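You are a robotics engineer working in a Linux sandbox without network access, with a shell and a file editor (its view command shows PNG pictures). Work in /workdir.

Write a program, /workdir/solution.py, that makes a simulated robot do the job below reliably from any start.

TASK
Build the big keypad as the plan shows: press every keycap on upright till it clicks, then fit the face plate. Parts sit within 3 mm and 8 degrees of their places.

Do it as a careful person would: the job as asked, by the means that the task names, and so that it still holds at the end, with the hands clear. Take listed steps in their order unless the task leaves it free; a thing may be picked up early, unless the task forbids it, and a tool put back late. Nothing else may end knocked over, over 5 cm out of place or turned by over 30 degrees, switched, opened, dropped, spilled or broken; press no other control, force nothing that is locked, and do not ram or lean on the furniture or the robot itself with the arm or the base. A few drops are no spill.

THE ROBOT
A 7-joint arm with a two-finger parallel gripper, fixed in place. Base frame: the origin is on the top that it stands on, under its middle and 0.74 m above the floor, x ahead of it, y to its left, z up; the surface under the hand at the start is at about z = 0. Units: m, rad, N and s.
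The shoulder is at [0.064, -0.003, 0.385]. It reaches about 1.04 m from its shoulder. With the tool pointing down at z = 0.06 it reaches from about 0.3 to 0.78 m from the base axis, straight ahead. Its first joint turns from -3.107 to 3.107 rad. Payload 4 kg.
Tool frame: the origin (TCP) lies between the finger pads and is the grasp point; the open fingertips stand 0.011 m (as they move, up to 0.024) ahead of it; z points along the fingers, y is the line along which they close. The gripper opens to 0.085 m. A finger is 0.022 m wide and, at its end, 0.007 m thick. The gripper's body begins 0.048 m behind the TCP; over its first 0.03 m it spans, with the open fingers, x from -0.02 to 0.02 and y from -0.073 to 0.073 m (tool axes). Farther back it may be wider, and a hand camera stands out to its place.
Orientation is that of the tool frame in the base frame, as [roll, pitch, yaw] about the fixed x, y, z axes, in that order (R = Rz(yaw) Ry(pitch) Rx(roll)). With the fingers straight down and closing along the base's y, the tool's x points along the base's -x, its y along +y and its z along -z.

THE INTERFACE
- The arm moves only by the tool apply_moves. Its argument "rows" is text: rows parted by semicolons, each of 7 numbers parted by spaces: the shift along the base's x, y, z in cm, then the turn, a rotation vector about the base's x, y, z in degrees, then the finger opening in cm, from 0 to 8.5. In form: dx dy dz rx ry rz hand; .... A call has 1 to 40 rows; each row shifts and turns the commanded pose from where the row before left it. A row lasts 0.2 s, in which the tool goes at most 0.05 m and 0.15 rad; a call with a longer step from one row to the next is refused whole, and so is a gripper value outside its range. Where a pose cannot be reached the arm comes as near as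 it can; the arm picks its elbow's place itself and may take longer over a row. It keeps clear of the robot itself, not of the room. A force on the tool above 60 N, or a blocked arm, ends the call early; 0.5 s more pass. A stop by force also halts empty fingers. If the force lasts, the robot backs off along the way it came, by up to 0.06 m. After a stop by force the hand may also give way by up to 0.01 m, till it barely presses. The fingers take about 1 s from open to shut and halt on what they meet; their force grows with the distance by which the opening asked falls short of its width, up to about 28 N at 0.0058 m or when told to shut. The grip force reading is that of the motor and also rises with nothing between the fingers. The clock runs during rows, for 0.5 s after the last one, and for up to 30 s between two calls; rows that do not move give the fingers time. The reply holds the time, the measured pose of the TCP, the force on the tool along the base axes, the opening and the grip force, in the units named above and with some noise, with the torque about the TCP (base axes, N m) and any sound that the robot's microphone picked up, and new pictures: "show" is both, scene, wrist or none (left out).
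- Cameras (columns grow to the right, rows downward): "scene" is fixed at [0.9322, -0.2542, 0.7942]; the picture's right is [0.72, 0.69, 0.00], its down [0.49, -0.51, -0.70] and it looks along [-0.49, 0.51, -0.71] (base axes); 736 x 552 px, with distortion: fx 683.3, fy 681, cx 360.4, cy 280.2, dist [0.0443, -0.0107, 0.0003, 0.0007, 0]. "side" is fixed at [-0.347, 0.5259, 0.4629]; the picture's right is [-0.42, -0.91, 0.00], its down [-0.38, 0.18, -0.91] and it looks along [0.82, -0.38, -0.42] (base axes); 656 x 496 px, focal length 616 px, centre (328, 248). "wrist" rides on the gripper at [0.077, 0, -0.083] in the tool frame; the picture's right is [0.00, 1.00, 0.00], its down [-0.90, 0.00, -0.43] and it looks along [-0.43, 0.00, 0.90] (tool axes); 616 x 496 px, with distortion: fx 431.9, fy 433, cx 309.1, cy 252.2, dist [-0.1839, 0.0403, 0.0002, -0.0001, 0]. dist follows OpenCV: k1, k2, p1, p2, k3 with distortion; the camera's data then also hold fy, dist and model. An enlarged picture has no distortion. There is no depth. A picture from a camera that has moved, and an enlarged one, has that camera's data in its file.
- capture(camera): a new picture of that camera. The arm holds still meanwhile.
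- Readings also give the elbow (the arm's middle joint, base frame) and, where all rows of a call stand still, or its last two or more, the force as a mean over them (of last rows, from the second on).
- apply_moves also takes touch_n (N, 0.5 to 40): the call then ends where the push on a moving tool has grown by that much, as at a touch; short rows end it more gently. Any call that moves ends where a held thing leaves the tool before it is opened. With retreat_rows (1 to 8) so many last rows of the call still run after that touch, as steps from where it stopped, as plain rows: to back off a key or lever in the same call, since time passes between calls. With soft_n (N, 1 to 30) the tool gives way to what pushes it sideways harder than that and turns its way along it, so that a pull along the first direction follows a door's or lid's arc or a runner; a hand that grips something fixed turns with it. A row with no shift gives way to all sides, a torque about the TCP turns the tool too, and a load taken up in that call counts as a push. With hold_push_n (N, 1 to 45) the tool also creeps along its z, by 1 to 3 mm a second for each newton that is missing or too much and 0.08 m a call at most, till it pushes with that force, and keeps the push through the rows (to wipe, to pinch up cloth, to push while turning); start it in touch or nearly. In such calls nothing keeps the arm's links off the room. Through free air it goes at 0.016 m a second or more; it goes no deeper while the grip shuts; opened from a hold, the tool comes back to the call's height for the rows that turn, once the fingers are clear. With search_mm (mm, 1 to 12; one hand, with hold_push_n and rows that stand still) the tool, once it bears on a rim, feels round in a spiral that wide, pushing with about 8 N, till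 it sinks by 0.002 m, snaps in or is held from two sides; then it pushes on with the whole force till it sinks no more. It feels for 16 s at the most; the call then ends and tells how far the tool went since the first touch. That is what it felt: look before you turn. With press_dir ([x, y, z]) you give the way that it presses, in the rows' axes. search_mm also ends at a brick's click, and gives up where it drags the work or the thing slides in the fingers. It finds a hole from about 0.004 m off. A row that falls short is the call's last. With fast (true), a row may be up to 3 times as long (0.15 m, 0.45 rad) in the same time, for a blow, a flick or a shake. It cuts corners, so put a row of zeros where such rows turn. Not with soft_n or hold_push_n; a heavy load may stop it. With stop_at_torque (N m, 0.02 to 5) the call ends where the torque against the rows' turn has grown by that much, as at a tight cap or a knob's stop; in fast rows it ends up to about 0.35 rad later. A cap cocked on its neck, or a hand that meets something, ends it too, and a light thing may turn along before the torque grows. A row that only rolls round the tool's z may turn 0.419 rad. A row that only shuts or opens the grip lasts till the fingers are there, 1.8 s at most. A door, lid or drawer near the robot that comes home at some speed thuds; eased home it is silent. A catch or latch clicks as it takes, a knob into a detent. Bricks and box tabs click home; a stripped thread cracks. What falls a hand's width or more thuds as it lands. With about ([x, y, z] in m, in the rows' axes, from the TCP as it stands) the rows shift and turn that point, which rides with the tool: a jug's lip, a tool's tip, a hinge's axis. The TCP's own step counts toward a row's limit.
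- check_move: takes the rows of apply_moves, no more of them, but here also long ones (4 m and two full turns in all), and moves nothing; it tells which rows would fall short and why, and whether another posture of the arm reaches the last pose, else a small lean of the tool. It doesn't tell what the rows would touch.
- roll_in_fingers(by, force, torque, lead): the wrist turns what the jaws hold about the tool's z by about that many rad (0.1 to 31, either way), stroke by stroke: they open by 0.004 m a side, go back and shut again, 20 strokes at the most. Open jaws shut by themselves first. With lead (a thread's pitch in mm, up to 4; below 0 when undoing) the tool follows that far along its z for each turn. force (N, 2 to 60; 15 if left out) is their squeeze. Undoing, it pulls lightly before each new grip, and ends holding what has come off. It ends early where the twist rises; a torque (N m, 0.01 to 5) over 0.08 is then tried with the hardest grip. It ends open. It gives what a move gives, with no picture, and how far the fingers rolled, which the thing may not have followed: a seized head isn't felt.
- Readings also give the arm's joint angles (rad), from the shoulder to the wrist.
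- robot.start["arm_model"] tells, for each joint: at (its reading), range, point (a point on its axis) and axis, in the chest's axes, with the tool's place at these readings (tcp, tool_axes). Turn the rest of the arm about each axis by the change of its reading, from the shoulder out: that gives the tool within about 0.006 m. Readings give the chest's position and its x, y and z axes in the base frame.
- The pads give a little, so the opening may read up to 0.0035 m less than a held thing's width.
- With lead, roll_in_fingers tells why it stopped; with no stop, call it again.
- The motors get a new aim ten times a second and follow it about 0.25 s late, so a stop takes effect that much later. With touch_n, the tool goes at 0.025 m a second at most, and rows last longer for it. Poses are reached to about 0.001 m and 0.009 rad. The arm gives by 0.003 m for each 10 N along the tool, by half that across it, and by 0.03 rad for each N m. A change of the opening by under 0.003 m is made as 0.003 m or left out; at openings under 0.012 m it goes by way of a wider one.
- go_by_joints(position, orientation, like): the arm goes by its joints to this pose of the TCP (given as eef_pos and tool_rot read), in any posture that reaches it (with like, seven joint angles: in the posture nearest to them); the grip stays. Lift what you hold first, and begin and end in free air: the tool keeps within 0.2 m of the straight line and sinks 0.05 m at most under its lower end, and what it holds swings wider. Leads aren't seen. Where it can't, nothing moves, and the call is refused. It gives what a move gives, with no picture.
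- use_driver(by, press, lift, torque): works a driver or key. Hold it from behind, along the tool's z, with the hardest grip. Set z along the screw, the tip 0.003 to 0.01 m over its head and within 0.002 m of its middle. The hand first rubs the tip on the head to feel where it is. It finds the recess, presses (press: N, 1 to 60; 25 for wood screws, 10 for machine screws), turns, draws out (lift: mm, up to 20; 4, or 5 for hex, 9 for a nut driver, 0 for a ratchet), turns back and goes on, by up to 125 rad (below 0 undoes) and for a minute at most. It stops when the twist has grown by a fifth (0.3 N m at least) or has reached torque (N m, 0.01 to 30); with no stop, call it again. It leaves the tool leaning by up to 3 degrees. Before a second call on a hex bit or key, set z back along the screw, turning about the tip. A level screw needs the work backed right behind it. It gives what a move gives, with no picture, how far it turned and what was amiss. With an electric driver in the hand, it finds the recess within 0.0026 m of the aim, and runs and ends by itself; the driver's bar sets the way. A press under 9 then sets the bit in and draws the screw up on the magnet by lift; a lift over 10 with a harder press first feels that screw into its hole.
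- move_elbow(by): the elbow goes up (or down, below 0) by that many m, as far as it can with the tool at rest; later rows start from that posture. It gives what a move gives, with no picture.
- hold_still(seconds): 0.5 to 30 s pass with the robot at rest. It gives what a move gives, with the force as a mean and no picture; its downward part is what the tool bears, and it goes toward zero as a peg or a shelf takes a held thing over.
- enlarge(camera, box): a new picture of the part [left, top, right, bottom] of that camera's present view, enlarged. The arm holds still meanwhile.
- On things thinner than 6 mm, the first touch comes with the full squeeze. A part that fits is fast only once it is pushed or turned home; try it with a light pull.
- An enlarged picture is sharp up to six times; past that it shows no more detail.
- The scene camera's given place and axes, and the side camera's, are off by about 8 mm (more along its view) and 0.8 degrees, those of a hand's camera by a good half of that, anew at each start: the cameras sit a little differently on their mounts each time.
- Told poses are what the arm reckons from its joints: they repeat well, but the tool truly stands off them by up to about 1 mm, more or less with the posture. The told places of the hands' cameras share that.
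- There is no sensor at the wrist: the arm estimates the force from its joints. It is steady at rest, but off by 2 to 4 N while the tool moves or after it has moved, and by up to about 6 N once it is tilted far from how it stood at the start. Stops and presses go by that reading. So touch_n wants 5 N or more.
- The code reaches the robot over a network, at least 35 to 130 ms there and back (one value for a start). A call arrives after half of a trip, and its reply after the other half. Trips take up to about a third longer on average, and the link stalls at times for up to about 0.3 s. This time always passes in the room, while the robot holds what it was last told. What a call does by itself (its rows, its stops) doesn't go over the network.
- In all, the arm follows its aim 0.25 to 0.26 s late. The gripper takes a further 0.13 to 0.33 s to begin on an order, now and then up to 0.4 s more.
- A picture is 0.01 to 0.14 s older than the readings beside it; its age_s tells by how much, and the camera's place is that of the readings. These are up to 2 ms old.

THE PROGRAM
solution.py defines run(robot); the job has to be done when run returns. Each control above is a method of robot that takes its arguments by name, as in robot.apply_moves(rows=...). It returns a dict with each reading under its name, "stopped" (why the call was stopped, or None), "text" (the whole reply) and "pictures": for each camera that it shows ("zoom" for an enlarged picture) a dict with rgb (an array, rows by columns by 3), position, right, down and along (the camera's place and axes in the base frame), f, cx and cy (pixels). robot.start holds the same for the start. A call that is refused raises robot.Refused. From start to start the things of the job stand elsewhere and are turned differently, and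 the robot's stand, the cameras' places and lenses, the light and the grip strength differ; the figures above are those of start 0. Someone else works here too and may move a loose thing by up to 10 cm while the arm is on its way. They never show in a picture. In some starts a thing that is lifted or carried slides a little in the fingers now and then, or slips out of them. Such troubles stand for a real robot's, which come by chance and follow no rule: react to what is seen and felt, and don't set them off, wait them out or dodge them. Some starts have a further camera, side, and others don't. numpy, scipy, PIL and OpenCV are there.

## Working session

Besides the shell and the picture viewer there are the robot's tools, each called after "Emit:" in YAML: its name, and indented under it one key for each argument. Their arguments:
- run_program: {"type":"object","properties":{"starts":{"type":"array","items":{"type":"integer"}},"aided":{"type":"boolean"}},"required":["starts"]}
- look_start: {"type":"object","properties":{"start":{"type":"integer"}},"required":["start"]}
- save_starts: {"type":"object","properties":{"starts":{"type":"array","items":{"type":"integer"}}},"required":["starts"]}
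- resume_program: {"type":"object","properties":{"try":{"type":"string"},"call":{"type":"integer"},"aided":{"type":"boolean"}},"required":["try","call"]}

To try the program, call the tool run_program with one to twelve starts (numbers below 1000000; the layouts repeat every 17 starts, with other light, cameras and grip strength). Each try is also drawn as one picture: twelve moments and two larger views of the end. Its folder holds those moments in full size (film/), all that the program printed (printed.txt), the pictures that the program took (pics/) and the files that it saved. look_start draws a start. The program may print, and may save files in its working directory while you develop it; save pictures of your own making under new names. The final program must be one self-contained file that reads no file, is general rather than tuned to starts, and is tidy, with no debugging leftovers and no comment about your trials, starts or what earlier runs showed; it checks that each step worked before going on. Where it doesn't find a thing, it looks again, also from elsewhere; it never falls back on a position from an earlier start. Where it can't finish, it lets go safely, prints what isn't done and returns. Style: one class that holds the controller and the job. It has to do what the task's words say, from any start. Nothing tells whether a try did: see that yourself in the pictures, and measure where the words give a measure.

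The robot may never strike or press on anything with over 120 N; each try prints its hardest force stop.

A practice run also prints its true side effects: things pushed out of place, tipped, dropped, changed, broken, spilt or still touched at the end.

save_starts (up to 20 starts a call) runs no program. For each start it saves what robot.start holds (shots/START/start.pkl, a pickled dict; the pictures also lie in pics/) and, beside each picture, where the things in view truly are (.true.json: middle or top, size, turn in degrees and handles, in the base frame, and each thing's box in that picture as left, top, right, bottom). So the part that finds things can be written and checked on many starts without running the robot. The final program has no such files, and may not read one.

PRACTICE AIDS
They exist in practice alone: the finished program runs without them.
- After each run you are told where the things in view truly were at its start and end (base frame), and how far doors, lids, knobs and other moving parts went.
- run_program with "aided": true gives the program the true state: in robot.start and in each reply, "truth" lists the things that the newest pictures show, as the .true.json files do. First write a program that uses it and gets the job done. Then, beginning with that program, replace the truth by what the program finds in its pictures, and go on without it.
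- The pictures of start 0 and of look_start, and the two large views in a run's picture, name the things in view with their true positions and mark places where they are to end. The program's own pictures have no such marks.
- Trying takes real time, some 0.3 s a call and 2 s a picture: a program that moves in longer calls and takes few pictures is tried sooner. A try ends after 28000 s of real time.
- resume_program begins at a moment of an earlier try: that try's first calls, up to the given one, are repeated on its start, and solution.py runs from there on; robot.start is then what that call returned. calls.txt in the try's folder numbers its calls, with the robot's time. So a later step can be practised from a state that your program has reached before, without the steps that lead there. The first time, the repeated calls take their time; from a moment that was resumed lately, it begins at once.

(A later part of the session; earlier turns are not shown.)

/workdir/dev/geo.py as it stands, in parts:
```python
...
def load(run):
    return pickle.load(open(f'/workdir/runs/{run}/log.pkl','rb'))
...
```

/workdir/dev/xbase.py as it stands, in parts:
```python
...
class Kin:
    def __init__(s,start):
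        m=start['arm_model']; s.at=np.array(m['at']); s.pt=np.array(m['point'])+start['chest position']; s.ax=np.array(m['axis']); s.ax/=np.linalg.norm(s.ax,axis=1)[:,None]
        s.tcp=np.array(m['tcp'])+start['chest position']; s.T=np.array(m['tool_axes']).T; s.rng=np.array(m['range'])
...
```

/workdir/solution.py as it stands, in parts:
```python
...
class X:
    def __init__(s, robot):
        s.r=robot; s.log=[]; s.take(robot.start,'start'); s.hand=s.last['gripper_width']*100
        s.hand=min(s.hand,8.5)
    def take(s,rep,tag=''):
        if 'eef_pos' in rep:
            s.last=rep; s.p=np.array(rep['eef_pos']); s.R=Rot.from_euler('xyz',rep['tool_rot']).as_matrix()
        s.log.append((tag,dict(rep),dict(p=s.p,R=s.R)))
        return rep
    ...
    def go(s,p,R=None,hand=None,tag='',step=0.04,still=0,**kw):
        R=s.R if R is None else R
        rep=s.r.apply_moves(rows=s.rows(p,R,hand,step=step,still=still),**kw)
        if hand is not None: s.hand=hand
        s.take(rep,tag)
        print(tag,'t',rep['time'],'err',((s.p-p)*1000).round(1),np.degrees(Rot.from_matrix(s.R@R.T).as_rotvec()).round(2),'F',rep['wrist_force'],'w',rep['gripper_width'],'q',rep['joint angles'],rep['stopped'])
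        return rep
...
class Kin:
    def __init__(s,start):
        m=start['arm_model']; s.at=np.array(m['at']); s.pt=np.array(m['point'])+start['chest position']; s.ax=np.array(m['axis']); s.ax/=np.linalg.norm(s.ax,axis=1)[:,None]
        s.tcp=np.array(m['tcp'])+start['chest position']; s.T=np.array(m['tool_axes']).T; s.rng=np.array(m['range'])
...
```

```bash
cd /workdir/dev; cat > part1.py <<'EOF'
"""Build the big keypad: press the twelve keycaps onto their stems, then fit the face plate.

Poses are 4 x 4 matrices and lengths are in metres. The board, the plate and a keycap each have
their origin in the middle of their upper face, with x to the right, y to the back (up the
legend) and z up. The hand's attitude is told by its heading (the side on which its camera
stands) and its lean (the fingers point that far towards the heading).
"""
from functools import lru_cache
from itertools import product
from types import SimpleNamespace

import cv2
import numpy as np
from scipy import ndimage
from scipy.optimize import least_squares
from scipy.spatial.transform import Rotation

# The plan, back row first, and the pen strokes of the legends (tenths of a millimetre).
PLAN = (("1", "2", "3", "Cancel"), ("4", "5", "6", "Clear"), ("7", "8", "9", "Confirm"))
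UNDERLINE = "-68,-102 68,-99"
LEGENDS = {
    "1": "-29,49 36,100 28,15 27,-55",
    "2": "-2,104 46,104 67,78 56,38 -46,-33 47,-51",
    "3": "-38,96 7,112 35,89 31,49 -3,39 40,16 38,-27 1,-49 -42,-29",
    "4": "-27,104 -36,62 -33,5 23,4 | 22,55 30,-54",
    "5": "38,88 -20,91 -21,36 25,32 44,-1 31,-31 -5,-47 -31,-24",
    "6": "27,80 1,46 -26,-21 -15,-46 22,-48 42,-11 30,12 -10,20",
    "7": "-26,87 31,68 12,8 7,-52 | -8,29 43,26",
    "8": "8,20 -34,73 -19,99 31,98 44,67 -40,-12 -28,-56 20,-53 43,-25 8,29",
    "9": "45,22 -2,26 -10,69 15,95 66,94 34,-66",
    "Cancel": "-79,41 -105,39 -114,12 -101,-12 -81,-8 | -35,-5 -56,-4 -54,25 -34,26 -34,-7 | "
              "-15,-12 -14,21 6,19 9,-12 | 53,27 31,21 31,-6 53,-7 | "
              "68,-4 89,11 68,15 69,-17 89,-14 | 105,48 104,-17 118,-14",
    "Clear": "-54,52 -93,52 -109,16 -96,-17 -64,-13 | -48,59 -40,-20 -18,-10 | "
             "-18,-2 14,19 -1,33 -18,17 -7,-21 18,-11 | 61,-29 36,-25 38,8 60,10 63,-30 | "
             "92,-25 91,6 110,10",
    "Confirm": "-87,36 -110,35 -119,11 -110,-11 -88,-7 | -64,26 -72,4 -59,-8 -44,8 -56,29 | "
               "-38,-4 -38,22 -19,19 -17,-4 | 5,-2 5,37 14,40 | -1,21 11,21 | 29,30 29,-2 | "
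               "49,-9 43,20 60,24 | 79,-5 80,26 99,23 99,-4 | 101,22 120,22 123,-6",
}

# The parts. Rectangles are (x, y, half width, half depth); heights on the board count from its
# green circuit board.
SEATS = {name: (0.042 * (column - 1.5), 0.022 - 0.042 * row)
         for row, names in enumerate(PLAN) for column, name in enumerate(names)}
KEY_FACE, KEY_HEIGHT, TRAY_FLOOR = (0, 0, 0.014, 0.014), 0.015, 0.004
BOARD_WOOD, BOARD_HEIGHT = (0, 0, 0.105, 0.092), 0.0285
CIRCUIT, CIRCUIT_THICKNESS = (0, -0.02, 0.083, 0.062), 0.0016
DOWELS = list(product((-0.093, 0.093), (-0.08, 0.08)))
STEM_TOP, SEATED_TOP, POST_TOP, DOWEL_TOP = 0.0135, 0.0215, 0.009, 0.0285
PLATE, PLATE_THICKNESS = (0, 0, 0.104, 0.09), 0.005
WINDOWS = [(x, y, 0.01525, 0.01525) for x, y in SEATS.values()]
DISPLAY, DISPLAY_HEIGHT = (0, 0.0625, 0.045, 0.013), 0.022

ALL_AXES, LEVEL_AXES = [0, 1, 2, 3, 4, 5], [0, 1, 2, 5]


# ---------------------------------------------------------------- poses

def shift(x=0.0, y=0.0, z=0.0):
    pose = np.eye(4)
    pose[:3, 3] = x, y, z
    return pose


def turn(x=0.0, y=0.0, z=0.0):
    """The pose of a rotation vector."""
    pose = np.eye(4)
    pose[:3, :3] = cv2.Rodrigues(np.array([x, y, z], float))[0]
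    return pose


def nudge(pose, amounts, axes=ALL_AXES):
    """The pose, shifted along and turned about some of its own axes (0-2 shift, 3-5 turn)."""
    twist = np.zeros(6)
    twist[axes] = amounts
    return pose @ shift(*twist[:3]) @ turn(*twist[3:])


def apply(pose, points):
    return np.asarray(points, float) @ pose[:3, :3].T + pose[:3, 3]


def inverse(pose):
    return np.linalg.inv(pose)


def wrap(angle):
    return (angle + np.pi) % (2 * np.pi) - np.pi


def yaw_of(pose):
    return np.arctan2(pose[1, 0], pose[0, 0])


def tilt_of(pose):
    return np.arccos(np.clip(pose[2, 2], -1, 1))


def levelled(pose, height=None):
    x, y, z = pose[:3, 3]
    return shift(x, y, z if height is None else height) @ turn(z=yaw_of(pose))


def difference(start, end):
    """The shift and the rotation vector, in the base's axes, that lead from start to end."""
    return end[:3, 3] - start[:3, 3], Rotation.from_matrix(end[:3, :3] @ start[:3, :3].T).as_rotvec()


def close_to(pose, other, distance, angle):
    step, rotation = difference(pose, other)
    return np.linalg.norm(step) <= distance and np.linalg.norm(rotation) <= angle


def apart(pose, other):
    """The distance between two poses, seen from above."""
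    return np.linalg.norm(pose[:2, 3] - other[:2, 3])


# ---------------------------------------------------------------- pictures

def make_view(picture, mount=None):
    """A picture with its camera; mount corrects the camera's told pose."""
    told = shift(*picture["position"])
    axes = np.column_stack([picture["right"], picture["down"], picture["along"]])
    told[:3, :3] = Rotation.from_matrix(axes).as_matrix()
    matrix = np.array([[picture["f"], 0, picture["cx"]],
                       [0, picture.get("fy", picture["f"]), picture["cy"]], [0, 0, 1]])
    return SimpleNamespace(rgb=np.asarray(picture["rgb"], np.float32), matrix=matrix,
                           dist=np.array(picture.get("dist", np.zeros(5)), float), told=told,
                           camera=told if mount is None else told @ mount)


def project(view, points):
    """The pixels of points; far outside the picture for those that the lens can't see."""
    x, y, depth = np.moveaxis(apply(inverse(view.camera), points), -1, 0)
    x, y = x / np.maximum(depth, 1e-6), y / np.maximum(depth, 1e-6)
    k1, k2, p1, p2, k3 = view.dist
    r2 = x * x + y * y
    radial = 1 + r2 * (k1 + r2 * (k2 + r2 * k3))
    u = x * radial + 2 * p1 * x * y + p2 * (r2 + 2 * x * x)
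    v = y * radial + p1 * (r2 + 2 * y * y) + 2 * p2 * x * y
    pixels = np.stack([u, v], -1) * np.diag(view.matrix)[:2] + view.matrix[:2, 2]
    return np.where((r2 < 2.0)[..., None], pixels, -1e4)


def in_picture(view, pixels, margin=1):
    size = np.array(view.rgb.shape[1::-1])
    return np.all((pixels >= margin) & (pixels <= size - 1 - margin), axis=-1)


def sample(view, points, step):
    """The colours at a 2-D array of points that lie step apart, and which of them are seen."""
    distance = np.linalg.norm(points.reshape(-1, 3).mean(0) - view.camera[:3, 3])
    pixels_per_step = view.matrix[0, 0] * step / distance
    rgb = cv2.GaussianBlur(view.rgb, (0, 0), 0.4 * pixels_per_step) if pixels_per_step > 1.3 else view.rgb
    pixels = project(view, points).astype(np.float32)
    colours = cv2.remap(rgb, pixels[..., 0], pixels[..., 1], cv2.INTER_LINEAR, borderMode=cv2.BORDER_REPLICATE)
    return colours, in_picture(view, pixels)


def grid(half, step):
    """A square of points in the plane z = 0, in rows of equal y."""
    line = step * np.arange(-round(half / step), round(half / step) + 1)
    x, y = np.meshgrid(line, line)
    return np.stack([x, y, np.zeros_like(x)], -1)


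def inside(points, rectangle):
    return np.all(np.abs(points[..., :2] - rectangle[:2]) <= rectangle[2:], axis=-1)


def meet_plane(eye, directions, height=0.0):
    return eye + directions * ((height - eye[2]) / directions[..., 2])[..., None]


def greenness(rgb):
    return rgb[..., 1] - rgb[..., 0]


def blueness(rgb):
    return rgb[..., 2] - rgb[..., 0]


def brightness(rgb):
    return rgb[..., :2].max(-1)


def standardised(values):
    values = values - values.mean(-1, keepdims=True)
    return values / (np.linalg.norm(values, axis=-1, keepdims=True) + 1e-6)


# ---------------------------------------------------------------- outlines

def outline(rectangle, spacing, corner, hole=False):
    """Rows of a point on a rectangle's edge and the direction that leads off the material."""
    x, y, half_x, half_y = rectangle
    sign = -1 if hole else 1
    rows = []
    for side in (-1, 1):
        rows += [(x + along, y + side * half_y, 0, 0, side * sign, 0)
                 for along in np.linspace(corner - half_x, half_x - corner, int(2 * half_x / spacing))]
        rows += [(x + side * half_x, y + along, 0, side * sign, 0, 0)
                 for along in np.linspace(corner - half_y, half_y - corner, int(2 * half_y / spacing))]
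    return np.array(rows)


def trace_edges(view, pose, edges, quality, reach):
    """Find, within reach of each edge point, where the quality of the colour falls off most."""
    points, normals = edges[:, :3], edges[:, 3:]
    step = max(reach / 12, 0.00006)
    offsets = step * np.arange(-18, 19)
    across = points[:, None] + normals[:, None] * offsets[:, None]
    along = np.cross(normals, (0, 0, 1))[:, None] * 0.0004
    colours, seen = sample(view, apply(pose, np.vstack([across - along, across, across + along])), step)
    profile = quality(colours).reshape(3, len(points), -1).mean(0)
    fall = -ndimage.gaussian_filter1d(profile, 2.0, order=1, axis=1)
    rows, best = np.arange(len(points)), 6 + fall[:, 6:-6].argmax(1)
    before, peak, after = (fall[rows, best + k] for k in (-1, 0, 1))
    offset = offsets[best] + step * np.clip((before - after) / (2 * (before - 2 * peak + after) - 1e-9), -1, 1)
    good = seen.reshape(3, len(points), -1).all((0, 2)) & (peak >= np.maximum(before, after))
    good &= peak > max(0.2 * np.percentile(peak, 80), 0.3)
    found = apply(inverse(view.camera) @ pose, points + normals * offset[:, None])
    return SimpleNamespace(edges=edges[good], sights=found[good])


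def edge_errors(trace, camera, pose):
    """How far the traced edges lie from where a thing at this pose has them."""
    relative = inverse(pose) @ camera
    found = meet_plane(relative[:3, 3], trace.sights @ relative[:3, :3].T, trace.edges[:, 2])
    return np.sum((found - trace.edges[:, :3]) * trace.edges[:, 3:], axis=1)


def robust_fit(errors, count):
    """The parameters, from zero on, that make most of the errors small beside 1."""
    return least_squares(errors, np.zeros(count), loss="cauchy", x_scale=0.001, max_nfev=25).x


def fit_outline(view, pose, edges, quality, axes, reaches):
    """Refine a pose by its edges; also gives the share of the edge points that bear it out."""
    for reach in reaches:
        trace = trace_edges(view, pose, edges, quality, reach)
        if len(trace.edges) < 12:
            return pose, 0.0

        def errors(amounts):
            misses = edge_errors(trace, view.camera, nudge(pose, amounts, axes))
            return np.r_[misses / (reach / 6), amounts / 0.02]

        pose = nudge(pose, robust_fit(errors, len(axes)), axes)
    return pose, np.sum(np.abs(edge_errors(trace, view.camera, pose)) < 0.0005) / len(edges)


def match_pattern(view, centre, half, quality, pattern):
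    """The level pose, within half of the centre, at which a pattern of colour fits best."""
    step = 0.003
    points = apply(shift(*centre), grid(half + 0.14, step))
    colours, seen = sample(view, points, step)
    image = np.where(seen, quality(colours) / (colours.mean(-1) + 20), 0).astype(np.float32)
    image = np.where(seen, image - np.median(image[seen]), 0) if seen.any() else image
    patch = grid(0.14, step)
    best_score, best_pose = -np.inf, None
    for yaw in np.radians(np.arange(0, 360, 4)):
        template = pattern(apply(turn(z=-yaw), patch)).astype(np.float32)
        scores = cv2.matchTemplate(image, template - template.mean(), cv2.TM_CCORR)
        _, score, _, (column, row) = cv2.minMaxLoc(scores)
        if score > best_score:
            middle = points[row + len(patch) // 2, column + len(patch) // 2]
            best_score, best_pose = score, shift(*middle) @ turn(z=yaw)
    return best_pose


# ---------------------------------------------------------------- the board and the plate

def board_pattern(points):
    return np.where(inside(points, CIRCUIT), 1.0, np.where(inside(points, BOARD_WOOD), -1.0, 0.0))


def circuit_edges(view, board):
    """The outline of the circuit board: its lower edge where the camera sees its side."""
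    edges = outline(CIRCUIT, 0.004, 0.008)
    eye = (inverse(board) @ view.camera)[:3, 3]
    edges[np.sum((eye - edges[:, :3]) * edges[:, 3:], axis=1) > 0, 2] = -CIRCUIT_THICKNESS
    return edges


def see_board(view, centre, half):
    """The pose of the board, if the picture shows it within half of the centre."""
    board = match_pattern(view, centre, half, greenness, board_pattern)
    board, share = fit_outline(view, board, circuit_edges(view, board), greenness, LEVEL_AXES,
                               (0.008, 0.005, 0.003, 0.0015))
    return board if share > 0.5 else None


def plate_pattern(points):
    cut_out = np.any([inside(points, rectangle) for rectangle in WINDOWS + [DISPLAY]], axis=0)
    return inside(points, PLATE) & ~cut_out


def fit_plate(view, plate, reaches=(0.005, 0.004, 0.0025, 0.0012)):
    edges = np.vstack([outline(PLATE, 0.005, 0.006)]
                      + [outline(window, 0.006, 0.004, hole=True) for window in WINDOWS])
    return fit_outline(view, plate, edges, blueness, ALL_AXES, reaches)


def see_plate(view, centre, half):
    """The pose of the face plate, if the picture shows it within half of the centre."""
    plate, share = fit_plate(view, match_pattern(view, centre, half, blueness, plate_pattern))
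    return plate if share > 0.45 else None


# ---------------------------------------------------------------- the keycaps

@lru_cache(maxsize=None)
def legend_image(name, blur):
    """A legend's ink in pixels of a tenth of a millimetre, 160 of them to each side of the middle."""
    image = np.zeros((321, 321), np.uint8)
    for strokes, width in ((LEGENDS[name], 19 if name.isdigit() else 7), (UNDERLINE, 11)):
        for stroke in strokes.split("|"):
            corners = np.array([pair.split(",") for pair in stroke.split()], np.int32)
            cv2.polylines(image, [corners + 160], False, 255, width)
    return cv2.GaussianBlur(image.astype(np.float32), (0, 0), blur * 1e4)


def read_image(image, points, step):
    """The values at points of an image that was taken on a grid."""
    middle = len(image) // 2
    return ndimage.map_coordinates(image, [points[..., 1] / step + middle, points[..., 0] / step + middle],
                                   order=1, mode="nearest")


def ink_image(colours, step, blur):
    """How much darker than their surroundings thin lines are; shadows leave it alone."""
    light = cv2.GaussianBlur(brightness(colours), (0, 0), 0.6)
    size = 2 * round(0.002 / step) + 1
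    paper = cv2.morphologyEx(light, cv2.MORPH_CLOSE, cv2.getStructuringElement(cv2.MORPH_ELLIPSE, (size, size)))
    return cv2.GaussianBlur((paper - light) / (paper + 10), (0, 0), blur / step)


def face_points(step):
    points = grid(0.0135, step).reshape(-1, 3)
    return points[np.linalg.norm(points, axis=1) <= 0.0132]


@lru_cache(maxsize=None)
def legend_bank(step, blur):
    """Every legend at every tenth degree: their names and yaws, and their ink on a face."""
    labels = list(product(LEGENDS, np.radians(np.arange(0, 360, 10))))
    inks = [read_image(legend_image(name, blur), apply(turn(z=-yaw), face_points(step)), 1e-4)
            for name, yaw in labels]
    return labels, standardised(np.array(inks, np.float32))


def fit_key(view, name, pose, axes, use_edges=False):
    """Refine a keycap's pose by its legend, and by its edges if asked; also gives the likeness."""
    step, blur = 0.0005, 0.0005
    ink = ink_image(sample(view, apply(pose, grid(0.022, step)), step)[0], step, blur)
    points = face_points(0.0007)
    legend = standardised(read_image(legend_image(name, 0.0006), points, 1e-4))
    eye = (inverse(pose) @ view.camera)[:3, 3]
    trace = trace_edges(view, pose, outline(KEY_FACE, 0.0015, 0.003), brightness, 0.0008) if use_edges else None

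    def mismatch(amounts):
        sights = apply(nudge(np.eye(4), amounts, axes), points) - eye
        return standardised(read_image(ink, meet_plane(eye, sights), step)) - legend

    def errors(amounts):
        misses = edge_errors(trace, view.camera, nudge(pose, amounts, axes)) if use_edges else np.zeros(0)
        return np.r_[mismatch(amounts) * 20, misses / 0.00015, amounts / np.array([0.02] * 3 + [0.3] * 3)[axes]]

    amounts = robust_fit(errors, len(axes))
    return nudge(pose, amounts, axes), 1 - np.sum(mismatch(amounts) ** 2) / 2


def see_keys(view, plane, half):
    """The keycaps whose faces lie about in a plane, within half of its origin, likeliest first."""
    step, blur = 0.00125, 0.0008
    points = apply(plane, grid(half + 0.015, step))
    colours, seen = sample(view, points, step)
    ink = ink_image(colours, step, 0.0006)
    tint = cv2.blur(1 - colours[..., 2] / (brightness(colours) + 1), (15, 15))
    whole = cv2.erode(seen.astype(np.uint8), np.ones((23, 23), np.uint8), borderValue=0) > 0
    rows, columns = np.nonzero(whole & (tint > 0.12) & (cv2.blur(ink, (15, 15)) > 0.02))
    labels, bank = legend_bank(step, blur)
    across, up = np.rint(face_points(step)[:, :2] / step).astype(int).T

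    def likeness(row, column):
        return standardised(ink[row[..., None] + up, column[..., None] + across]) @ bank.T

    scores = np.zeros_like(ink)
    for first in range(0, len(rows), 4000):
        chunk = rows[first:first + 4000], columns[first:first + 4000]
        scores[chunk] = likeness(*chunk).max(1)
    peaks = np.argwhere((scores > 0.55) & (scores == ndimage.maximum_filter(scores, 21)))
    keys = []
    for row, column in sorted(peaks, key=lambda peak: -scores[tuple(peak)])[:20]:
        by_name = likeness(row, column).reshape(len(LEGENDS), -1)
        readings = []
        for index in np.argsort(-by_name.max(1))[:3]:
            name, yaw = labels[index * by_name.shape[1] + by_name[index].argmax()]
            guess = plane @ shift(*apply(inverse(plane), points[row, column])) @ turn(z=yaw)
            pose, score = fit_key(view, name, guess, LEVEL_AXES)
            readings.append(SimpleNamespace(name=name, pose=pose, score=score, view=view))
        keys.append(max(readings, key=lambda key: key.score))
    return sorted((key for key in keys if key.score > KEY_LIKENESS), key=lambda key: -key.score)
KEY_LIKENESS=0.5
EOF
cat > t1.py <<'EOF'
from part1 import *
import pickle,json,time,glob
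for i in range(17):
    s=pickle.load(open(f'../shots/{i}/start.pkl','rb')); v=make_view(s['pictures']['wrist'])
    T={}
    for f in glob.glob(f'../shots/{i}/pics/*.true.json'):
        for t in json.load(open(f))['things']:
            if 'size' in t: T[(t['name'],tuple(t['centre']))]=t
    K=[t for t in T.values() if t['name'].endswith('keycap')]
    c=meet_plane(v.camera[:3,3],v.camera[:3,2],0.018)
    t0=time.time(); ks=see_keys(v,shift(*c),0.36); t1=time.time()
    o=[]
    for k in ks:
        t=min(K,key=lambda t:np.linalg.norm(t['centre'][:2]-k.pose[:2,3])); d=np.linalg.norm(t['centre'][:2]-k.pose[:2,3])
        o.append(f"{k.name}:{k.score:.2f}"+(f"({d*1000:.0f},{np.degrees(wrap(yaw_of(k.pose)-np.radians(t['yaw']))):.0f})" if d<.025 else '(FALSE)'))
    b=see_board(v,[*c[:2],BOARD_HEIGHT],0.3); p=see_plate(v,[*c[:2],0.009],0.35); t2=time.time()
    f=lambda b:None if b is None else (*b[:3,3].round(3).tolist(),round(np.degrees(yaw_of(b))),round(np.degrees(tilt_of(b))))
    print(i,f'{t1-t0:.1f}s {t2-t1:.1f}s',f(b),f(p),' '.join(o))
EOF
python3 t1.py
```

```text
0 4.0s 1.3s (0.458, 0.271, 0.026, 0, 0) None 6:0.99(7,1) 9:0.99(8,0) Confirm:0.85(FALSE) Confirm:0.84(FALSE) Confirm:0.80(FALSE) Confirm:0.78(FALSE) Confirm:0.78(FALSE) Confirm:0.77(FALSE) Confirm:0.77(FALSE) Confirm:0.77(FALSE) Confirm:0.77(FALSE) Confirm:0.76(FALSE) Confirm:0.76(FALSE) 7:0.72(FALSE) 1:0.72(FALSE) 1:0.71(FALSE) Confirm:0.71(FALSE) 1:0.69(FALSE) 7:0.50(FALSE) 6:0.50(FALSE)
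1 3.4s 1.4s (0.279, -0.401, 0.02, -90, 0) None 3:0.95(4,0) 5:0.94(6,-0) 1:0.76(FALSE) 1:0.74(FALSE) 1:0.74(FALSE) Clear:0.73(6,1) 1:0.72(FALSE) 7:0.71(FALSE) Confirm:0.71(FALSE) Confirm:0.71(FALSE) 1:0.70(FALSE) Confirm:0.69(FALSE) Confirm:0.68(FALSE) 1:0.64(FALSE) Confirm:0.64(FALSE) 7:0.64(FALSE) Confirm:0.62(22,-54) 7:0.62(16,176) 7:0.59(FALSE) Cancel:0.56(FALSE)
2 3.4s 1.3s (0.444, 0.266, 0.03, 0, 0) (0.717, 0.329, 0.012, -3, 0) 3:0.98(8,-0) 8:0.97(7,-0) 5:0.96(11,0) Cancel:0.85(7,-2) Confirm:0.81(FALSE) Confirm:0.67(FALSE) Confirm:0.67(FALSE) Confirm:0.66(FALSE) Confirm:0.66(FALSE) Confirm:0.66(FALSE) Confirm:0.65(FALSE) Confirm:0.65(FALSE) 7:0.65(FALSE) 1:0.64(FALSE) Confirm:0.64(FALSE) 1:0.62(FALSE) Confirm:0.62(FALSE) Confirm:0.61(FALSE) Cancel:0.61(FALSE) Confirm:0.56(FALSE)
3 3.2s 1.3s (0.451, 0.269, 0.025, 0, 0) (0.721, 0.345, 0.008, -1, 0) 3:0.98(1,0) 5:0.97(2,-0) 8:0.97(2,1) 1:0.73(FALSE) 7:0.72(FALSE) 1:0.69(FALSE) 1:0.68(FALSE) 1:0.68(FALSE) Confirm:0.66(FALSE) Cancel:0.65(FALSE) Confirm:0.65(FALSE) 1:0.65(FALSE) Confirm:0.65(FALSE) Confirm:0.65(FALSE) Confirm:0.65(FALSE) Cancel:0.64(FALSE) Confirm:0.62(FALSE) Confirm:0.58(FALSE) Confirm:0.53(FALSE) 7:0.50(FALSE)
4 3.4s 1.3s (0.453, 0.27, 0.029, 0, 0) (0.726, 0.326, 0.01, 1, 0) 3:0.98(1,0) 8:0.97(3,1) 5:0.94(3,-1) 1:0.69(FALSE) Confirm:0.68(FALSE) Confirm:0.68(FALSE) 7:0.68(FALSE) 1:0.67(FALSE) 1:0.67(FALSE) 1:0.65(FALSE) Confirm:0.65(FALSE) Confirm:0.64(FALSE) 7:0.62(FALSE) 4:0.62(22,10) 1:0.61(FALSE) 7:0.60(FALSE)
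5 3.2s 1.3s (0.447, 0.262, 0.034, 0, 0) (0.716, 0.331, 0.017, 0, 1) 3:0.96(8,-1) 8:0.93(9,0) 5:0.90(7,-2) Confirm:0.82(FALSE) Confirm:0.82(FALSE) Confirm:0.79(FALSE) 2:0.76(FALSE) 1:0.72(FALSE) 7:0.70(FALSE) 7:0.69(FALSE) 1:0.69(FALSE) 1:0.67(FALSE) 7:0.67(FALSE) 7:0.66(FALSE) 1:0.66(FALSE) Confirm:0.65(FALSE) Confirm:0.65(FALSE) Confirm:0.63(9,4) Cancel:0.61(11,-87) 7:0.59(13,93)
6 3.0s 1.3s (0.452, 0.228, 0.036, -180, 0) (0.723, 0.338, 0.017, 0, 0) 3:0.98(3,0) 8:0.96(5,1) 5:0.94(2,1) Confirm:0.80(FALSE) 1:0.78(FALSE) Confirm:0.78(FALSE) Confirm:0.76(FALSE) 7:0.73(FALSE) 1:0.70(FALSE) 7:0.69(FALSE) 1:0.69(FALSE) 1:0.68(FALSE) Confirm:0.65(FALSE) Confirm:0.64(FALSE) Confirm:0.64(FALSE) 7:0.63(FALSE) 7:0.63(FALSE) 7:0.62(12,-6) Confirm:0.59(21,-176) 7:0.57(FALSE)
7 3.4s 1.3s (0.45, 0.276, 0.03, 0, 0) (0.713, 0.34, 0.015, -3, 0) 3:0.97(6,-0) 8:0.96(6,-1) 5:0.91(8,0) 1:0.80(FALSE) Confirm:0.74(FALSE) 1:0.71(FALSE) 1:0.69(FALSE) 7:0.68(FALSE) 1:0.68(FALSE) 7:0.66(FALSE) 1:0.66(FALSE) 7:0.65(FALSE) Confirm:0.65(FALSE) Confirm:0.65(FALSE) Confirm:0.64(FALSE) 7:0.63(FALSE) 1:0.63(FALSE) 7:0.57(FALSE) 7:0.55(FALSE) 7:0.50(FALSE)
8 3.3s 1.4s (0.451, 0.273, 0.018, 0, 0) (0.708, 0.338, 0.002, 2, 1) 8:0.95(5,0) 5:0.93(5,-1) 3:0.86(5,4) Confirm:0.81(FALSE) Confirm:0.80(FALSE) Confirm:0.80(FALSE) 7:0.75(FALSE) 7:0.75(FALSE) 2:0.73(FALSE) 1:0.71(FALSE) Confirm:0.67(FALSE) 1:0.66(FALSE) 1:0.66(FALSE) 7:0.65(FALSE) 1:0.64(FALSE) Confirm:0.63(FALSE) 7:0.57(FALSE) 7:0.56(FALSE) 1:0.56(FALSE) 7:0.54(FALSE)
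9 3.3s 1.4s (0.445, 0.268, 0.018, 0, 0) None 3:0.96(4,0) 8:0.91(2,1) Confirm:0.79(FALSE) Confirm:0.74(FALSE) 1:0.70(FALSE) Confirm:0.70(FALSE) Confirm:0.69(FALSE) 1:0.69(FALSE) Confirm:0.68(FALSE) 7:0.67(FALSE) 7:0.67(FALSE) Confirm:0.67(FALSE) Confirm:0.66(FALSE) 7:0.66(17,173) Confirm:0.66(FALSE) Confirm:0.64(FALSE) 7:0.63(FALSE) Confirm:0.61(FALSE) 1:0.60(FALSE) Confirm:0.59(FALSE)
10 3.2s 1.5s (0.45, 0.264, 0.033, 0, 0) (0.71, 0.317, 0.017, -1, 0) 3:0.98(6,-0) 8:0.97(6,0) 5:0.93(7,-1) Confirm:0.76(FALSE) Confirm:0.76(FALSE) Confirm:0.75(FALSE) Confirm:0.70(FALSE) 1:0.69(FALSE) Confirm:0.69(FALSE) Confirm:0.69(FALSE) 7:0.69(FALSE) Confirm:0.68(FALSE) 7:0.67(11,180) 1:0.66(FALSE) Confirm:0.63(FALSE) 7:0.61(FALSE) Confirm:0.61(12,-0) Confirm:0.60(FALSE) Confirm:0.59(FALSE)
11 3.2s 1.4s None None 3:0.98(4,0) 8:0.97(4,-0) 1:0.77(FALSE) 1:0.73(FALSE) 1:0.69(FALSE) 1:0.67(FALSE) 1:0.66(FALSE) 7:0.66(FALSE) 1:0.65(FALSE) Confirm:0.65(FALSE) Confirm:0.62(FALSE) 7:0.62(FALSE) Confirm:0.61(FALSE) Confirm:0.61(FALSE) Confirm:0.59(FALSE) Confirm:0.55(FALSE) 7:0.54(FALSE) 7:0.53(FALSE) Cancel:0.51(FALSE)
12 4.2s 1.4s (0.453, 0.268, 0.031, -1, 0) None 9:0.98(2,-0) 6:0.98(2,-1) 3:0.92(5,-3) Confirm:0.87(3,-1) 1:0.79(FALSE) Confirm:0.75(FALSE) Confirm:0.75(FALSE) 1:0.73(FALSE) Confirm:0.73(FALSE) Confirm:0.70(FALSE) 7:0.69(FALSE) Confirm:0.68(FALSE) Confirm:0.67(FALSE) 1:0.66(FALSE) Confirm:0.65(FALSE) Confirm:0.65(FALSE) 7:0.64(FALSE) 7:0.63(14,98) 7:0.61(FALSE) Confirm:0.59(FALSE)
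13 2.5s 1.0s (0.5, 0.267, 0.029, 0, 0) (0.759, 0.345, 0.012, 0, 0) 3:0.97(2,0) 5:0.94(2,1) 8:0.87(6,1) Cancel:0.82(2,-1) Confirm:0.79(FALSE) Confirm:0.78(FALSE) Confirm:0.77(FALSE) Confirm:0.77(FALSE) 1:0.76(FALSE) 1:0.75(FALSE) 1:0.75(FALSE) 7:0.73(FALSE) Confirm:0.73(FALSE) 9:0.71(FALSE) Confirm:0.71(FALSE) 1:0.71(FALSE) 1:0.70(FALSE) 1:0.69(FALSE) Confirm:0.66(FALSE) 1:0.62(FALSE)
14 1.7s 0.8s None None 3:0.94(0,0) 8:0.94(3,1) 1:0.73(FALSE) Cancel:0.71(FALSE) Confirm:0.70(FALSE) Confirm:0.69(FALSE) 1:0.69(FALSE) 1:0.68(FALSE) 1:0.67(FALSE) Confirm:0.67(FALSE) Confirm:0.66(FALSE) Confirm:0.66(FALSE) Confirm:0.65(FALSE) 1:0.64(FALSE) Confirm:0.64(FALSE) Confirm:0.63(FALSE) Confirm:0.62(FALSE) 7:0.62(FALSE) 7:0.62(FALSE) 7:0.59(FALSE)
15 2.2s 0.8s (0.449, 0.261, 0.031, 0, 0) (0.706, 0.316, 0.013, -3, 1) 3:0.95(8,-2) Confirm:0.81(FALSE) Confirm:0.81(FALSE) Confirm:0.79(FALSE) Confirm:0.79(FALSE) Confirm:0.79(FALSE) Confirm:0.78(FALSE) Confirm:0.77(FALSE) Confirm:0.76(FALSE) 7:0.75(FALSE) Confirm:0.75(FALSE) Confirm:0.74(FALSE) 7:0.74(FALSE) Confirm:0.73(FALSE) Confirm:0.73(FALSE) 7:0.72(FALSE) Confirm:0.68(FALSE) 7:0.65(FALSE) 7:0.64(FALSE) Confirm:0.61(FALSE)
16 1.5s 0.8s None None 1:0.75(FALSE) 1:0.71(FALSE) 7:0.69(FALSE) Confirm:0.69(FALSE) 1:0.68(FALSE) Confirm:0.67(FALSE) 1:0.67(FALSE) Confirm:0.66(FALSE) 1:0.65(FALSE) Confirm:0.64(FALSE) Confirm:0.63(FALSE) Confirm:0.63(FALSE) Confirm:0.63(FALSE) 7:0.63(FALSE) Confirm:0.63(FALSE) Confirm:0.62(FALSE) 7:0.60(FALSE) 7:0.59(FALSE) 9:0.58(FALSE) 4:0.58(FALSE)
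```

```bash
cd /workdir/dev; python3 - <<'EOF'
s=open('part1.py').read()
a=s.index('def ink_image'); 
s=s[:a]+'''def ink_image(colours, step, blur):
    """How much darker than their surroundings thin lines are; shadows leave it alone."""
    light = cv2.GaussianBlur(brightness(colours), (0, 0), 0.6)
    size = 2 * round(0.003 / step) + 1
    paper = cv2.morphologyEx(light, cv2.MORPH_CLOSE, cv2.getStructuringElement(cv2.MORPH_ELLIPSE, (size, size)))
    return cv2.GaussianBlur((paper - light) / (paper + 10), (0, 0), blur / step)


def card_coloured(colours):
    """Where a picture is tan, orange, yellow or leaf green."""
    red, green, blue = np.moveaxis(colours + 1, -1, 0)
    return (blue < 0.85 * brightness(colours)) & (blue < 0.9 * red) & (green > 0.3 * red)


def face_points(step):
    points = grid(0.0135, step).reshape(-1, 3)
    return points[np.linalg.norm(points, axis=1) <= 0.0132]


@lru_cache(maxsize=None)
def legend_bank(step, blur):
    """Every legend at every tenth degree: their names and yaws, and their ink on a face."""
    labels = list(product(LEGENDS, np.radians(np.arange(0, 360, 10))))
    inks = [read_image(legend_image(name, blur), apply(turn(z=-yaw), face_points(step)), 1e-4)
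            for name, yaw in labels]
    return labels, standardised(np.array(inks, np.float32))


def fit_key(view, name, pose, axes, edge_reach=None):
    """Refine a keycap's pose by its legend, and by its edges if asked; also gives the likeness."""
    step, blur = 0.0005, 0.0005
    ink = ink_image(sample(view, apply(pose, grid(0.022, step)), step)[0], step, blur)
    eye = (inverse(pose) @ view.camera)[:3, 3]
    pixel = np.linalg.norm(eye) / view.matrix[0, 0]
    points = face_points(0.0007)
    legend = standardised(read_image(legend_image(name, round(np.hypot(0.0006, 0.7 * pixel), 4)), points, 1e-4))
    trace = edge_reach and trace_edges(view, pose, outline(KEY_FACE, 0.0015, 0.003), brightness, edge_reach)

    def mismatch(amounts):
        sights = apply(nudge(np.eye(4), amounts, axes), points) - eye
        return standardised(read_image(ink, meet_plane(eye, sights), step)) - legend

    def errors(amounts):
        misses = edge_errors(trace, view.camera, nudge(pose, amounts, axes)) if trace else np.zeros(0)
        return np.r_[mismatch(amounts) * 20, misses / 0.00015, amounts / np.array([0.02] * 3 + [0.3] * 3)[axes]]

    amounts = robust_fit(errors, len(axes))
    return nudge(pose, amounts, axes), 1 - np.sum(mismatch(amounts) ** 2) / 2


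def face_tests(view, name, pose):
    points = grid(0.012, 0.001)
    colours = sample(view, apply(pose, points), 0.001)[0]
    blank = read_image(legend_image(name, 0.0008), points, 1e-4) < 15
    red, green, blue = np.median(colours[blank], axis=0) + 1
    edges = outline(KEY_FACE, 0.0015, 0.003)
    trace = trace_edges(view, pose, edges, brightness, 0.003)
    share = np.sum(np.abs(edge_errors(trace, view.camera, pose)) < 0.001) / len(edges)
    chroma = colours[blank] / colours[blank].sum(1, keepdims=True)
    return np.log(green/red), np.log(blue/green), share, np.percentile(np.abs(chroma-np.median(chroma,0)).sum(1),90)


def see_keys(view, plane, half):
    """The keycaps whose faces lie about in a plane, within half of its origin, likeliest first."""
    step, blur = 0.00125, 0.0009
    points = apply(plane, grid(half + 0.015, step))
    colours, seen = sample(view, points, step)
    ink = ink_image(colours, step, 0.0006)
    card = cv2.blur((card_coloured(colours) & seen).astype(np.float32), (17, 17))
    whole = cv2.erode(seen.astype(np.uint8), np.ones((21, 21), np.uint8), borderValue=0) > 0
    whole[:12] = whole[-12:] = whole[:, :12] = whole[:, -12:] = False
    rows, columns = np.nonzero(whole & (card > 0.75) & (cv2.blur(ink, (15, 15)) > 0.025))
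    labels, bank = legend_bank(step, blur)
    across, up = np.rint(face_points(step)[:, :2] / step).astype(int).T

    def likeness(row, column):
        return standardised(ink[row[..., None] + up, column[..., None] + across]) @ bank.T

    scores = np.zeros_like(ink)
    for first in range(0, len(rows), 4000):
        chunk = rows[first:first + 4000], columns[first:first + 4000]
        scores[chunk] = likeness(*chunk).max(1)
    peaks = np.argwhere((scores > 0.55) & (scores == ndimage.maximum_filter(scores, 13)))
    keys = []
    for row, column in sorted(peaks, key=lambda peak: -scores[tuple(peak)])[:30]:
        by_name = likeness(row, column).reshape(len(LEGENDS), -1)
        readings = []
        for index in np.argsort(-by_name.max(1))[:3]:
            name, yaw = labels[index * by_name.shape[1] + by_name[index].argmax()]
            guess = plane @ shift(*apply(inverse(plane), points[row, column])) @ turn(z=yaw)
            pose, score = fit_key(view, name, guess, LEVEL_AXES)
            readings.append(SimpleNamespace(name=name, pose=pose, score=score, view=view))
        keys.append(max(readings, key=lambda key: key.score))
    return sorted((key for key in keys if key.score > KEY_LIKENESS), key=lambda key: -key.score)
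KEY_LIKENESS=0.5
'''
open('part1.py','w').write(s)
EOF
cat > t1.py <<'EOF'
from part1 import *
import pickle,json,time,glob
from geo import load
items=[]
for i in range(17):
    s=pickle.load(open(f'../shots/{i}/start.pkl','rb')); T={}
    for f in glob.glob(f'../shots/{i}/pics/*.true.json'):
        for t in json.load(open(f))['things']:
            if 'size' in t: T[(t['name'],tuple(t['centre']))]=t
    K=[t for t in T.values() if t['name'].endswith('keycap')]
    items.append((i,make_view(s['pictures']['wrist']),K))
for tag,rep,st in load('005_start0'):
    if tag in('tray','tray2'):
        if rep.get('pictures'): items.append((tag,make_view(rep['pictures']['wrist']),items[0][2]))
TR=[];FA=[]
for i,v,K in items:
    c=meet_plane(v.camera[:3,3],v.camera[:3,2],0.018)
    t0=time.time(); ks=see_keys(v,shift(*c),0.36); t1=time.time()
    for k in ks:
        t=min(K,key=lambda t:np.linalg.norm(t['centre'][:2]-k.pose[:2,3])); d=np.linalg.norm(t['centre'][:2]-k.pose[:2,3])
        ok=d<.018 and abs(wrap(yaw_of(k.pose)-np.radians(t['yaw'])))<.2
        (TR if ok else FA).append((k.name,i,round(k.score,2),*np.round(face_tests(v,k.name,k.pose),2).tolist(),round(k.pose[2,3]*1000)))
    print(f'{t1-t0:.1f}',end=' ')
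print()
D=np.array([t[2:] for t in TR if t[0].isdigit()]); print(len(D),np.percentile(D,[0,10,50,90,100],axis=0).round(2))
for t in sorted(TR,key=lambda t:t[0]):
    if not t[0].isdigit(): print(*t)
print('false',len(FA))
for t in sorted(FA,key=lambda t:-t[2])[:14]: print(*t)
print()
for t in sorted(FA,key=lambda t:-t[5])[:8]: print(*t)
EOF
python3 t1.py
```

```text
3.4 3.2 3.2 2.7 2.5 2.3 2.2 2.4 2.2 2.8 2.3 2.4 2.4 2.3 2.4 3.0 2.2 2.6 2.3 
54 [[ 7.00e-01 -3.90e-01 -6.80e-01  7.00e-02  1.00e-02 -8.00e+00]
 [ 9.40e-01 -3.30e-01 -4.90e-01  5.80e-01  1.00e-02  8.00e+00]
 [ 9.80e-01 -2.60e-01 -4.30e-01  9.10e-01  2.00e-02  1.90e+01]
 [ 9.90e-01 -1.10e-01 -3.40e-01  1.00e+00  3.00e-02  2.47e+01]
 [ 9.90e-01 -7.00e-02 -1.00e-02  1.00e+00  1.90e-01  2.70e+01]]
Cancel 2 0.94 -0.57 -0.87 1.0 0.06 17
Cancel tray2 0.98 -0.49 -0.73 0.9 0.02 14
Clear tray 0.99 -0.31 -1.82 0.99 0.12 16
Confirm 12 0.96 0.45 -1.29 0.75 0.08 25
Confirm tray 0.98 0.43 -1.29 0.97 0.06 16
Confirm tray 0.74 -0.29 -0.59 0.14 0.23 7
Confirm tray 0.69 -0.25 -0.23 0.19 0.19 10
false 503
Confirm 0 0.89 -0.27 -0.42 0.03 0.19 24
Confirm 0 0.88 0.04 -0.2 0.01 0.04 -6
Confirm 15 0.88 -0.64 -1.07 0.06 0.2 -2
Confirm tray2 0.88 -0.1 -0.35 0.07 0.04 -44
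Confirm 0 0.87 0.07 -0.26 0.04 0.05 -16
Confirm 15 0.87 -0.2 -0.43 0.06 0.12 -16
Confirm 15 0.87 -0.26 -0.44 0.0 0.08 -21
Confirm tray 0.87 -0.1 -0.38 0.04 0.06 -4
Confirm tray2 0.87 -0.1 -0.36 0.1 0.05 -24
Confirm 0 0.86 -0.2 -0.51 0.18 0.17 9
Confirm 15 0.86 -0.2 -0.43 0.0 0.07 -68
Confirm tray 0.86 -0.14 -0.2 0.04 0.07 -17
Confirm 0 0.85 0.5 -1.41 0.46 0.08 50
Confirm 12 0.85 -0.36 -2.02 0.21 0.26 22

Confirm 0 0.85 0.5 -1.41 0.46 0.08 50
5 9 0.67 -0.06 -0.18 0.39 0.05 32
1 10 0.68 -0.29 -0.38 0.35 0.21 60
7 11 0.71 -0.4 -0.35 0.35 0.12 18
1 2 0.63 0.52 -1.06 0.33 0.36 19
Confirm 11 0.68 -0.25 -0.35 0.31 0.14 21
Confirm 11 0.67 -0.28 -0.37 0.31 0.03 18
Confirm 1 0.75 -0.08 -0.23 0.29 0.16 18
```

```bash
cd /workdir/dev; python3 - <<'EOF'
s=open('part1.py').read()
a=s.index('def face_tests')
s=s[:a]+'''def outline_share(view, pose, tolerance):
    """The share of a keycap's outline along which its bright face is seen to end."""
    edges = outline(KEY_FACE, 0.002, 0.003)
    trace = trace_edges(view, pose, edges, brightness, 0.004)
    return np.sum(np.abs(edge_errors(trace, view.camera, pose)) < tolerance) / len(edges)


def see_keys(view, plane, half):
    """The keycaps whose faces lie about in a plane, within half of its origin, likeliest first."""
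    step = 0.00125
    points = grid(half + 0.015, step)
    colours, seen = sample(view, apply(plane, points), step)
    ink = ink_image(colours, step, 0.0006)
    card = cv2.blur(card_coloured(colours).astype(np.float32), (17, 17))
    whole = ndimage.minimum_filter(seen, 23, mode="constant")
    rows, columns = np.nonzero(whole & (card > 0.75) & (cv2.blur(ink, (15, 15)) > 0.025))
    yaws, bank = legend_bank(step)
    across, up = np.rint(face_points(step)[:, :2] / step).astype(int).T

    def likeness(row, column):
        return standardised(ink[row[..., None] + up, column[..., None] + across]) @ bank.T

    scores = np.zeros_like(ink)
    for first in range(0, len(rows), 4000):
        chunk = rows[first:first + 4000], columns[first:first + 4000]
        scores[chunk] = likeness(*chunk).max(1)
    keys = []
    for row, column in np.argwhere((scores > 0.55) & (scores == ndimage.maximum_filter(scores, 9))):
        table = likeness(row, column).reshape(len(LEGENDS), len(yaws))
        for index in np.argsort(-table.max(1))[:3]:
            name = list(LEGENDS)[index]
            pose = plane @ shift(*points[row, column]) @ turn(z=yaws[table[index].argmax()])
            if outline_share(view, pose, 0.002) > 0.4:
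                pose, score = fit_key(view, name, pose, LEVEL_AXES)
                if score > KEY_LIKENESS and outline_share(view, pose, 0.001) > 0.45:
                    keys.append(SimpleNamespace(name=name, pose=pose, score=score))
    return distinct(keys)


def distinct(keys):
    """Of readings that share a name or a place, the likeliest."""
    kept = []
    for key in sorted(keys, key=lambda key: -key.score):
        if all(key.name != other.name and apart(key.pose, other.pose) > 0.018 for other in kept):
            kept.append(key)
    return kept


def measure_key(view, name, expected, axes):
    """The exact pose of a keycap that a close picture shows near the expected one, or None."""
    for pitch in (0, 0.3, -0.3, 0.6, -0.6):
        for axis in [axis for axis in axes if axis in (3, 4)] or [3]:
            keys = [key for key in see_keys(view, nudge(expected, [pitch], [axis]), 0.016) if key.name == name]
            if keys:
                pose = fit_key(view, name, keys[0].pose, axes)[0]
                pose = fit_key(view, name, pose, axes, edge_reach=0.001)[0]
                return fit_key(view, name, pose, axes, edge_reach=0.0005)[0]
    return None

'''
s=s.replace('''def legend_bank(step, blur):
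    """Every legend at every tenth degree: their names and yaws, and their ink on a face."""
    labels = list(product(LEGENDS, np.radians(np.arange(0, 360, 10))))
    inks = [read_image(legend_image(name, blur), apply(turn(z=-yaw), face_points(step)), 1e-4)
            for name, yaw in labels]
    return labels, standardised(np.array(inks, np.float32))''','''def legend_bank(step):
    """Yaws all the way round, and the ink on a face for each legend at each of them."""
    yaws = np.radians(np.arange(0, 360, 10))
    inks = [read_image(legend_image(name, 0.001), apply(turn(z=-yaw), face_points(step)), 1e-4)
            for name, yaw in product(LEGENDS, yaws)]
    return yaws, standardised(np.array(inks, np.float32))''')
s=s.replace('''ALL_AXES, LEVEL_AXES = [0, 1, 2, 3, 4, 5], [0, 1, 2, 5]
''','''# The hand: boxes (least and greatest corner, tool axes) of one finger, from its pad outwards,
# and of what lies behind the fingers.
FINGERTIP, PAD_HALF_WIDTH = 0.0235, 0.011
FINGER_BOXES = (((-0.011, 0, 0.012), (0.011, 0.007, FINGERTIP)), ((-0.012, 0, -0.015), (0.012, 0.013, 0.012)))
BODY_BOXES = (((-0.02, 0, -0.08), (0.02, 0.062, -0.015)), ((-0.04, 0, -0.2), (0.04, 0.045, -0.08)),
              ((0.04, 0, -0.11), (0.1, 0.025, -0.068)))
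WIDE_OPEN, KEY_OPENING, SEAT_OPENING, DISPLAY_OPENING = 0.085, 0.038, 0.034, 0.042

KEY_LIKENESS = 0.85
CARRY_HEIGHT = DOWEL_TOP + 0.012  # of a carried thing's underside, above the circuit board
TOUCH = 6
PUSHES = (28, 38, 45)
ALL_AXES, LEVEL_AXES = [0, 1, 2, 3, 4, 5], [0, 1, 2, 5]

# Where to look for the parts, in the board's frame: beside it first, then all around.
LOOKOUTS = ((-0.26, 0), (0.28, 0), (0.42, -0.06), (0.02, -0.1), (0.25, -0.2), (-0.2, -0.12),
            (-0.36, 0.08), (0.4, 0.08), (-0.12, 0.06), (0.12, 0.06), (0.05, -0.28))
''')
s=s.replace('''    rgb = cv2.GaussianBlur(view.rgb, (0, 0), 0.4 * pixels_per_step) if pixels_per_step > 1.3 else view.rgb
    pixels = project(view, points).astype(np.float32)
    colours = cv2.remap(rgb, pixels[..., 0], pixels[..., 1], cv2.INTER_LINEAR, borderMode=cv2.BORDER_REPLICATE)
''','''    blur = np.round(0.8 * pixels_per_step) / 2 if pixels_per_step > 1.3 else 0
    if blur not in view.blurred:
        view.blurred[blur] = cv2.GaussianBlur(view.blurred[0], (0, 0), blur)
    pixels = project(view, points).astype(np.float32)
    colours = cv2.remap(view.blurred[blur], pixels, None, cv2.INTER_LINEAR, borderMode=cv2.BORDER_REPLICATE)
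''')
s=s.replace('''    return SimpleNamespace(rgb=np.asarray(picture["rgb"], np.float32), matrix=matrix,
                           dist=np.array(picture.get("dist", np.zeros(5)), float), told=told,
                           camera=told if mount is None else told @ mount)''','''    rgb = np.asarray(picture["rgb"], np.float32)
    return SimpleNamespace(blurred={0: rgb}, size=np.array(rgb.shape[1::-1]), matrix=matrix,
                           dist=np.array(picture.get("dist", np.zeros(5)), float), told=told,
                           camera=told if mount is None else told @ mount)''')
s=s.replace('''    size = np.array(view.rgb.shape[1::-1])
    return np.all((pixels >= margin) & (pixels <= size - 1 - margin), axis=-1)''','''    return np.all((pixels >= margin) & (pixels <= view.size - 1 - margin), axis=-1)''')
open('part1.py','w').write(s)
EOF
cat > part2.py <<'EOF'

# ---------------------------------------------------------------- the hand

def attitude(heading, lean, roll=0.0):
    return turn(z=heading) @ turn(y=-lean) @ turn(x=np.pi + roll)


def angles_of(tool):
    heading, pitch, roll = Rotation.from_matrix((tool @ turn(x=np.pi))[:3, :3]).as_euler("ZYX")
    return heading, -pitch, roll


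def pinch(heading, lean, depth):
    """The tool's pose, in a face's frame, that centres the pads on its sides, depth below it."""
    tool = attitude(heading, lean)
    across, along = np.meshgrid(np.linspace(-PAD_HALF_WIDTH, PAD_HALF_WIDTH, 23),
                                np.linspace(FINGERTIP - 0.037, FINGERTIP, 38))
    pad = apply(tool, np.stack([across, np.zeros_like(across), along], -1)).reshape(-1, 3)
    drop = -depth - pad[:, 2].min()
    x, y, _ = pad[pad[:, 2] + drop <= 0].mean(0)
    return shift(-x, -y, drop) @ tool


def fingertip_height(tool):
    return apply(tool, [(side * PAD_HALF_WIDTH, 0, FINGERTIP) for side in (-1, 1)])[:, 2].min()


def clearance(tool, opening, obstacles):
    """The least distance of the hand from some points; below zero where they are inside it."""
    points = apply(inverse(tool), obstacles)
    points[:, 1] = np.abs(points[:, 1])
    boxes = np.concatenate([np.array(FINGER_BOXES) + (0, opening / 2, 0), BODY_BOXES])
    boxes[len(FINGER_BOXES):, 0, 1] = -boxes[len(FINGER_BOXES):, 1, 1]
    outside = np.maximum(boxes[:, :1] - points, points - boxes[:, 1:])
    return (np.linalg.norm(np.maximum(outside, 0), axis=-1) + np.minimum(outside.max(-1), 0)).min()


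def walls(pose, rectangle, bottom, top):
    """Points on the sides of a block."""
    rim = outline(rectangle, 0.003, 0)[:, :3]
    return apply(pose, np.vstack([rim + (0, 0, z) for z in np.arange(top, bottom, -0.004)]))


class KeypadBuilder:
    """Drives the arm, and builds the keypad with it."""

    def __init__(self, robot):
        self.robot = robot
        self.note(robot.start)
        self.opening = min(self.reading["gripper_width"], WIDE_OPEN)
        model = robot.start["arm_model"]
        joints = np.array(model["point"] + [model["tcp"]]) + robot.start["chest position"]
        self.shoulder = np.r_[joints[0, :2], joints[1, 2]]
        self.upper_arm, self.forearm, self.hand_length = np.linalg.norm(np.diff(joints[1::2], axis=0), axis=1)
        self.lens = make_view(robot.start["pictures"]["wrist"])
        self.camera_on_tool = inverse(self.tool) @ self.lens.told
        self.mount = np.eye(4)
        self.board = None
        self.plate = None
        self.keys = {}
        self.seated = set()
        self.plate_fitted = False
        self.failed_grasps = []

    # ------------------------------------------------------------ moving

    def note(self, reply):
        self.reading = reply
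        self.tool = shift(*reply["eef_pos"])
        self.tool[:3, :3] = Rotation.from_euler("xyz", reply["tool_rot"]).as_matrix()
        return reply

    def rows(self, poses, opening, step=np.inf, angle=np.inf):
        """Rows that lead through the poses, none longer than step or turning more than angle."""
        rows = []
        for start, end in zip([self.tool] + poses, poses):
            move, rotation = difference(start, end)
            count = 1 + int(max(np.linalg.norm(move) / step, np.linalg.norm(rotation) / angle))
            numbers = [*(100 * move / count), *np.degrees(rotation / count), 100 * opening]
            rows += [" ".join(f"{number:.4f}" for number in numbers)] * count
        return rows

    def move(self, poses, step=0.04, **options):
        """Go straight from pose to pose; tells whether the arm got through unstopped."""
        rows = self.rows(poses, self.opening, step, 0.14)
        for first in range(0, len(rows), 40):
            if self.note(self.robot.apply_moves(rows=";".join(rows[first:first + 40]), **options))["stopped"]:
                return False
        return True

    def settle(self, target, distance=0.0005, angle=0.005):
        """Take out what the arm is left short of a pose."""
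        for _ in range(3):
            if close_to(self.tool, target, distance, angle) or not self.move([target, target]):
                break
        return close_to(self.tool, target, 0.003, 0.03)

    def set_opening(self, opening):
        if opening != self.opening:
            self.opening = opening
            self.move([self.tool])

    def holds(self, width):
        return width - 0.004 < self.reading["gripper_width"] < width + 0.002

    def push_down(self, force, **options):
        """Press straight down with a force; tells whether something clicked."""
        still = f"0 0 0 0 0 0 {100 * self.opening:.2f}"
        self.note(self.robot.apply_moves(rows=f"{still};{still}", hold_push_n=force,
                                         press_dir=[0, 0, -1], **options))
        return self.clicked()

    def clicked(self):
        return any(word in str(self.reading.get("heard", "")) for word in ("snap", "click"))

    def azimuth(self, point):
        return np.arctan2(point[1] - self.shoulder[1], point[0] - self.shoulder[0])

    def wrist_of(self, tool):
        return apply(tool, (0, 0, -self.hand_length))

    def twist_of(self, tool):
        """How far the last joint is from the middle of its range."""
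        return wrap(angles_of(tool)[0] - self.azimuth(self.wrist_of(tool)))

    def reach_margin(self, tool):
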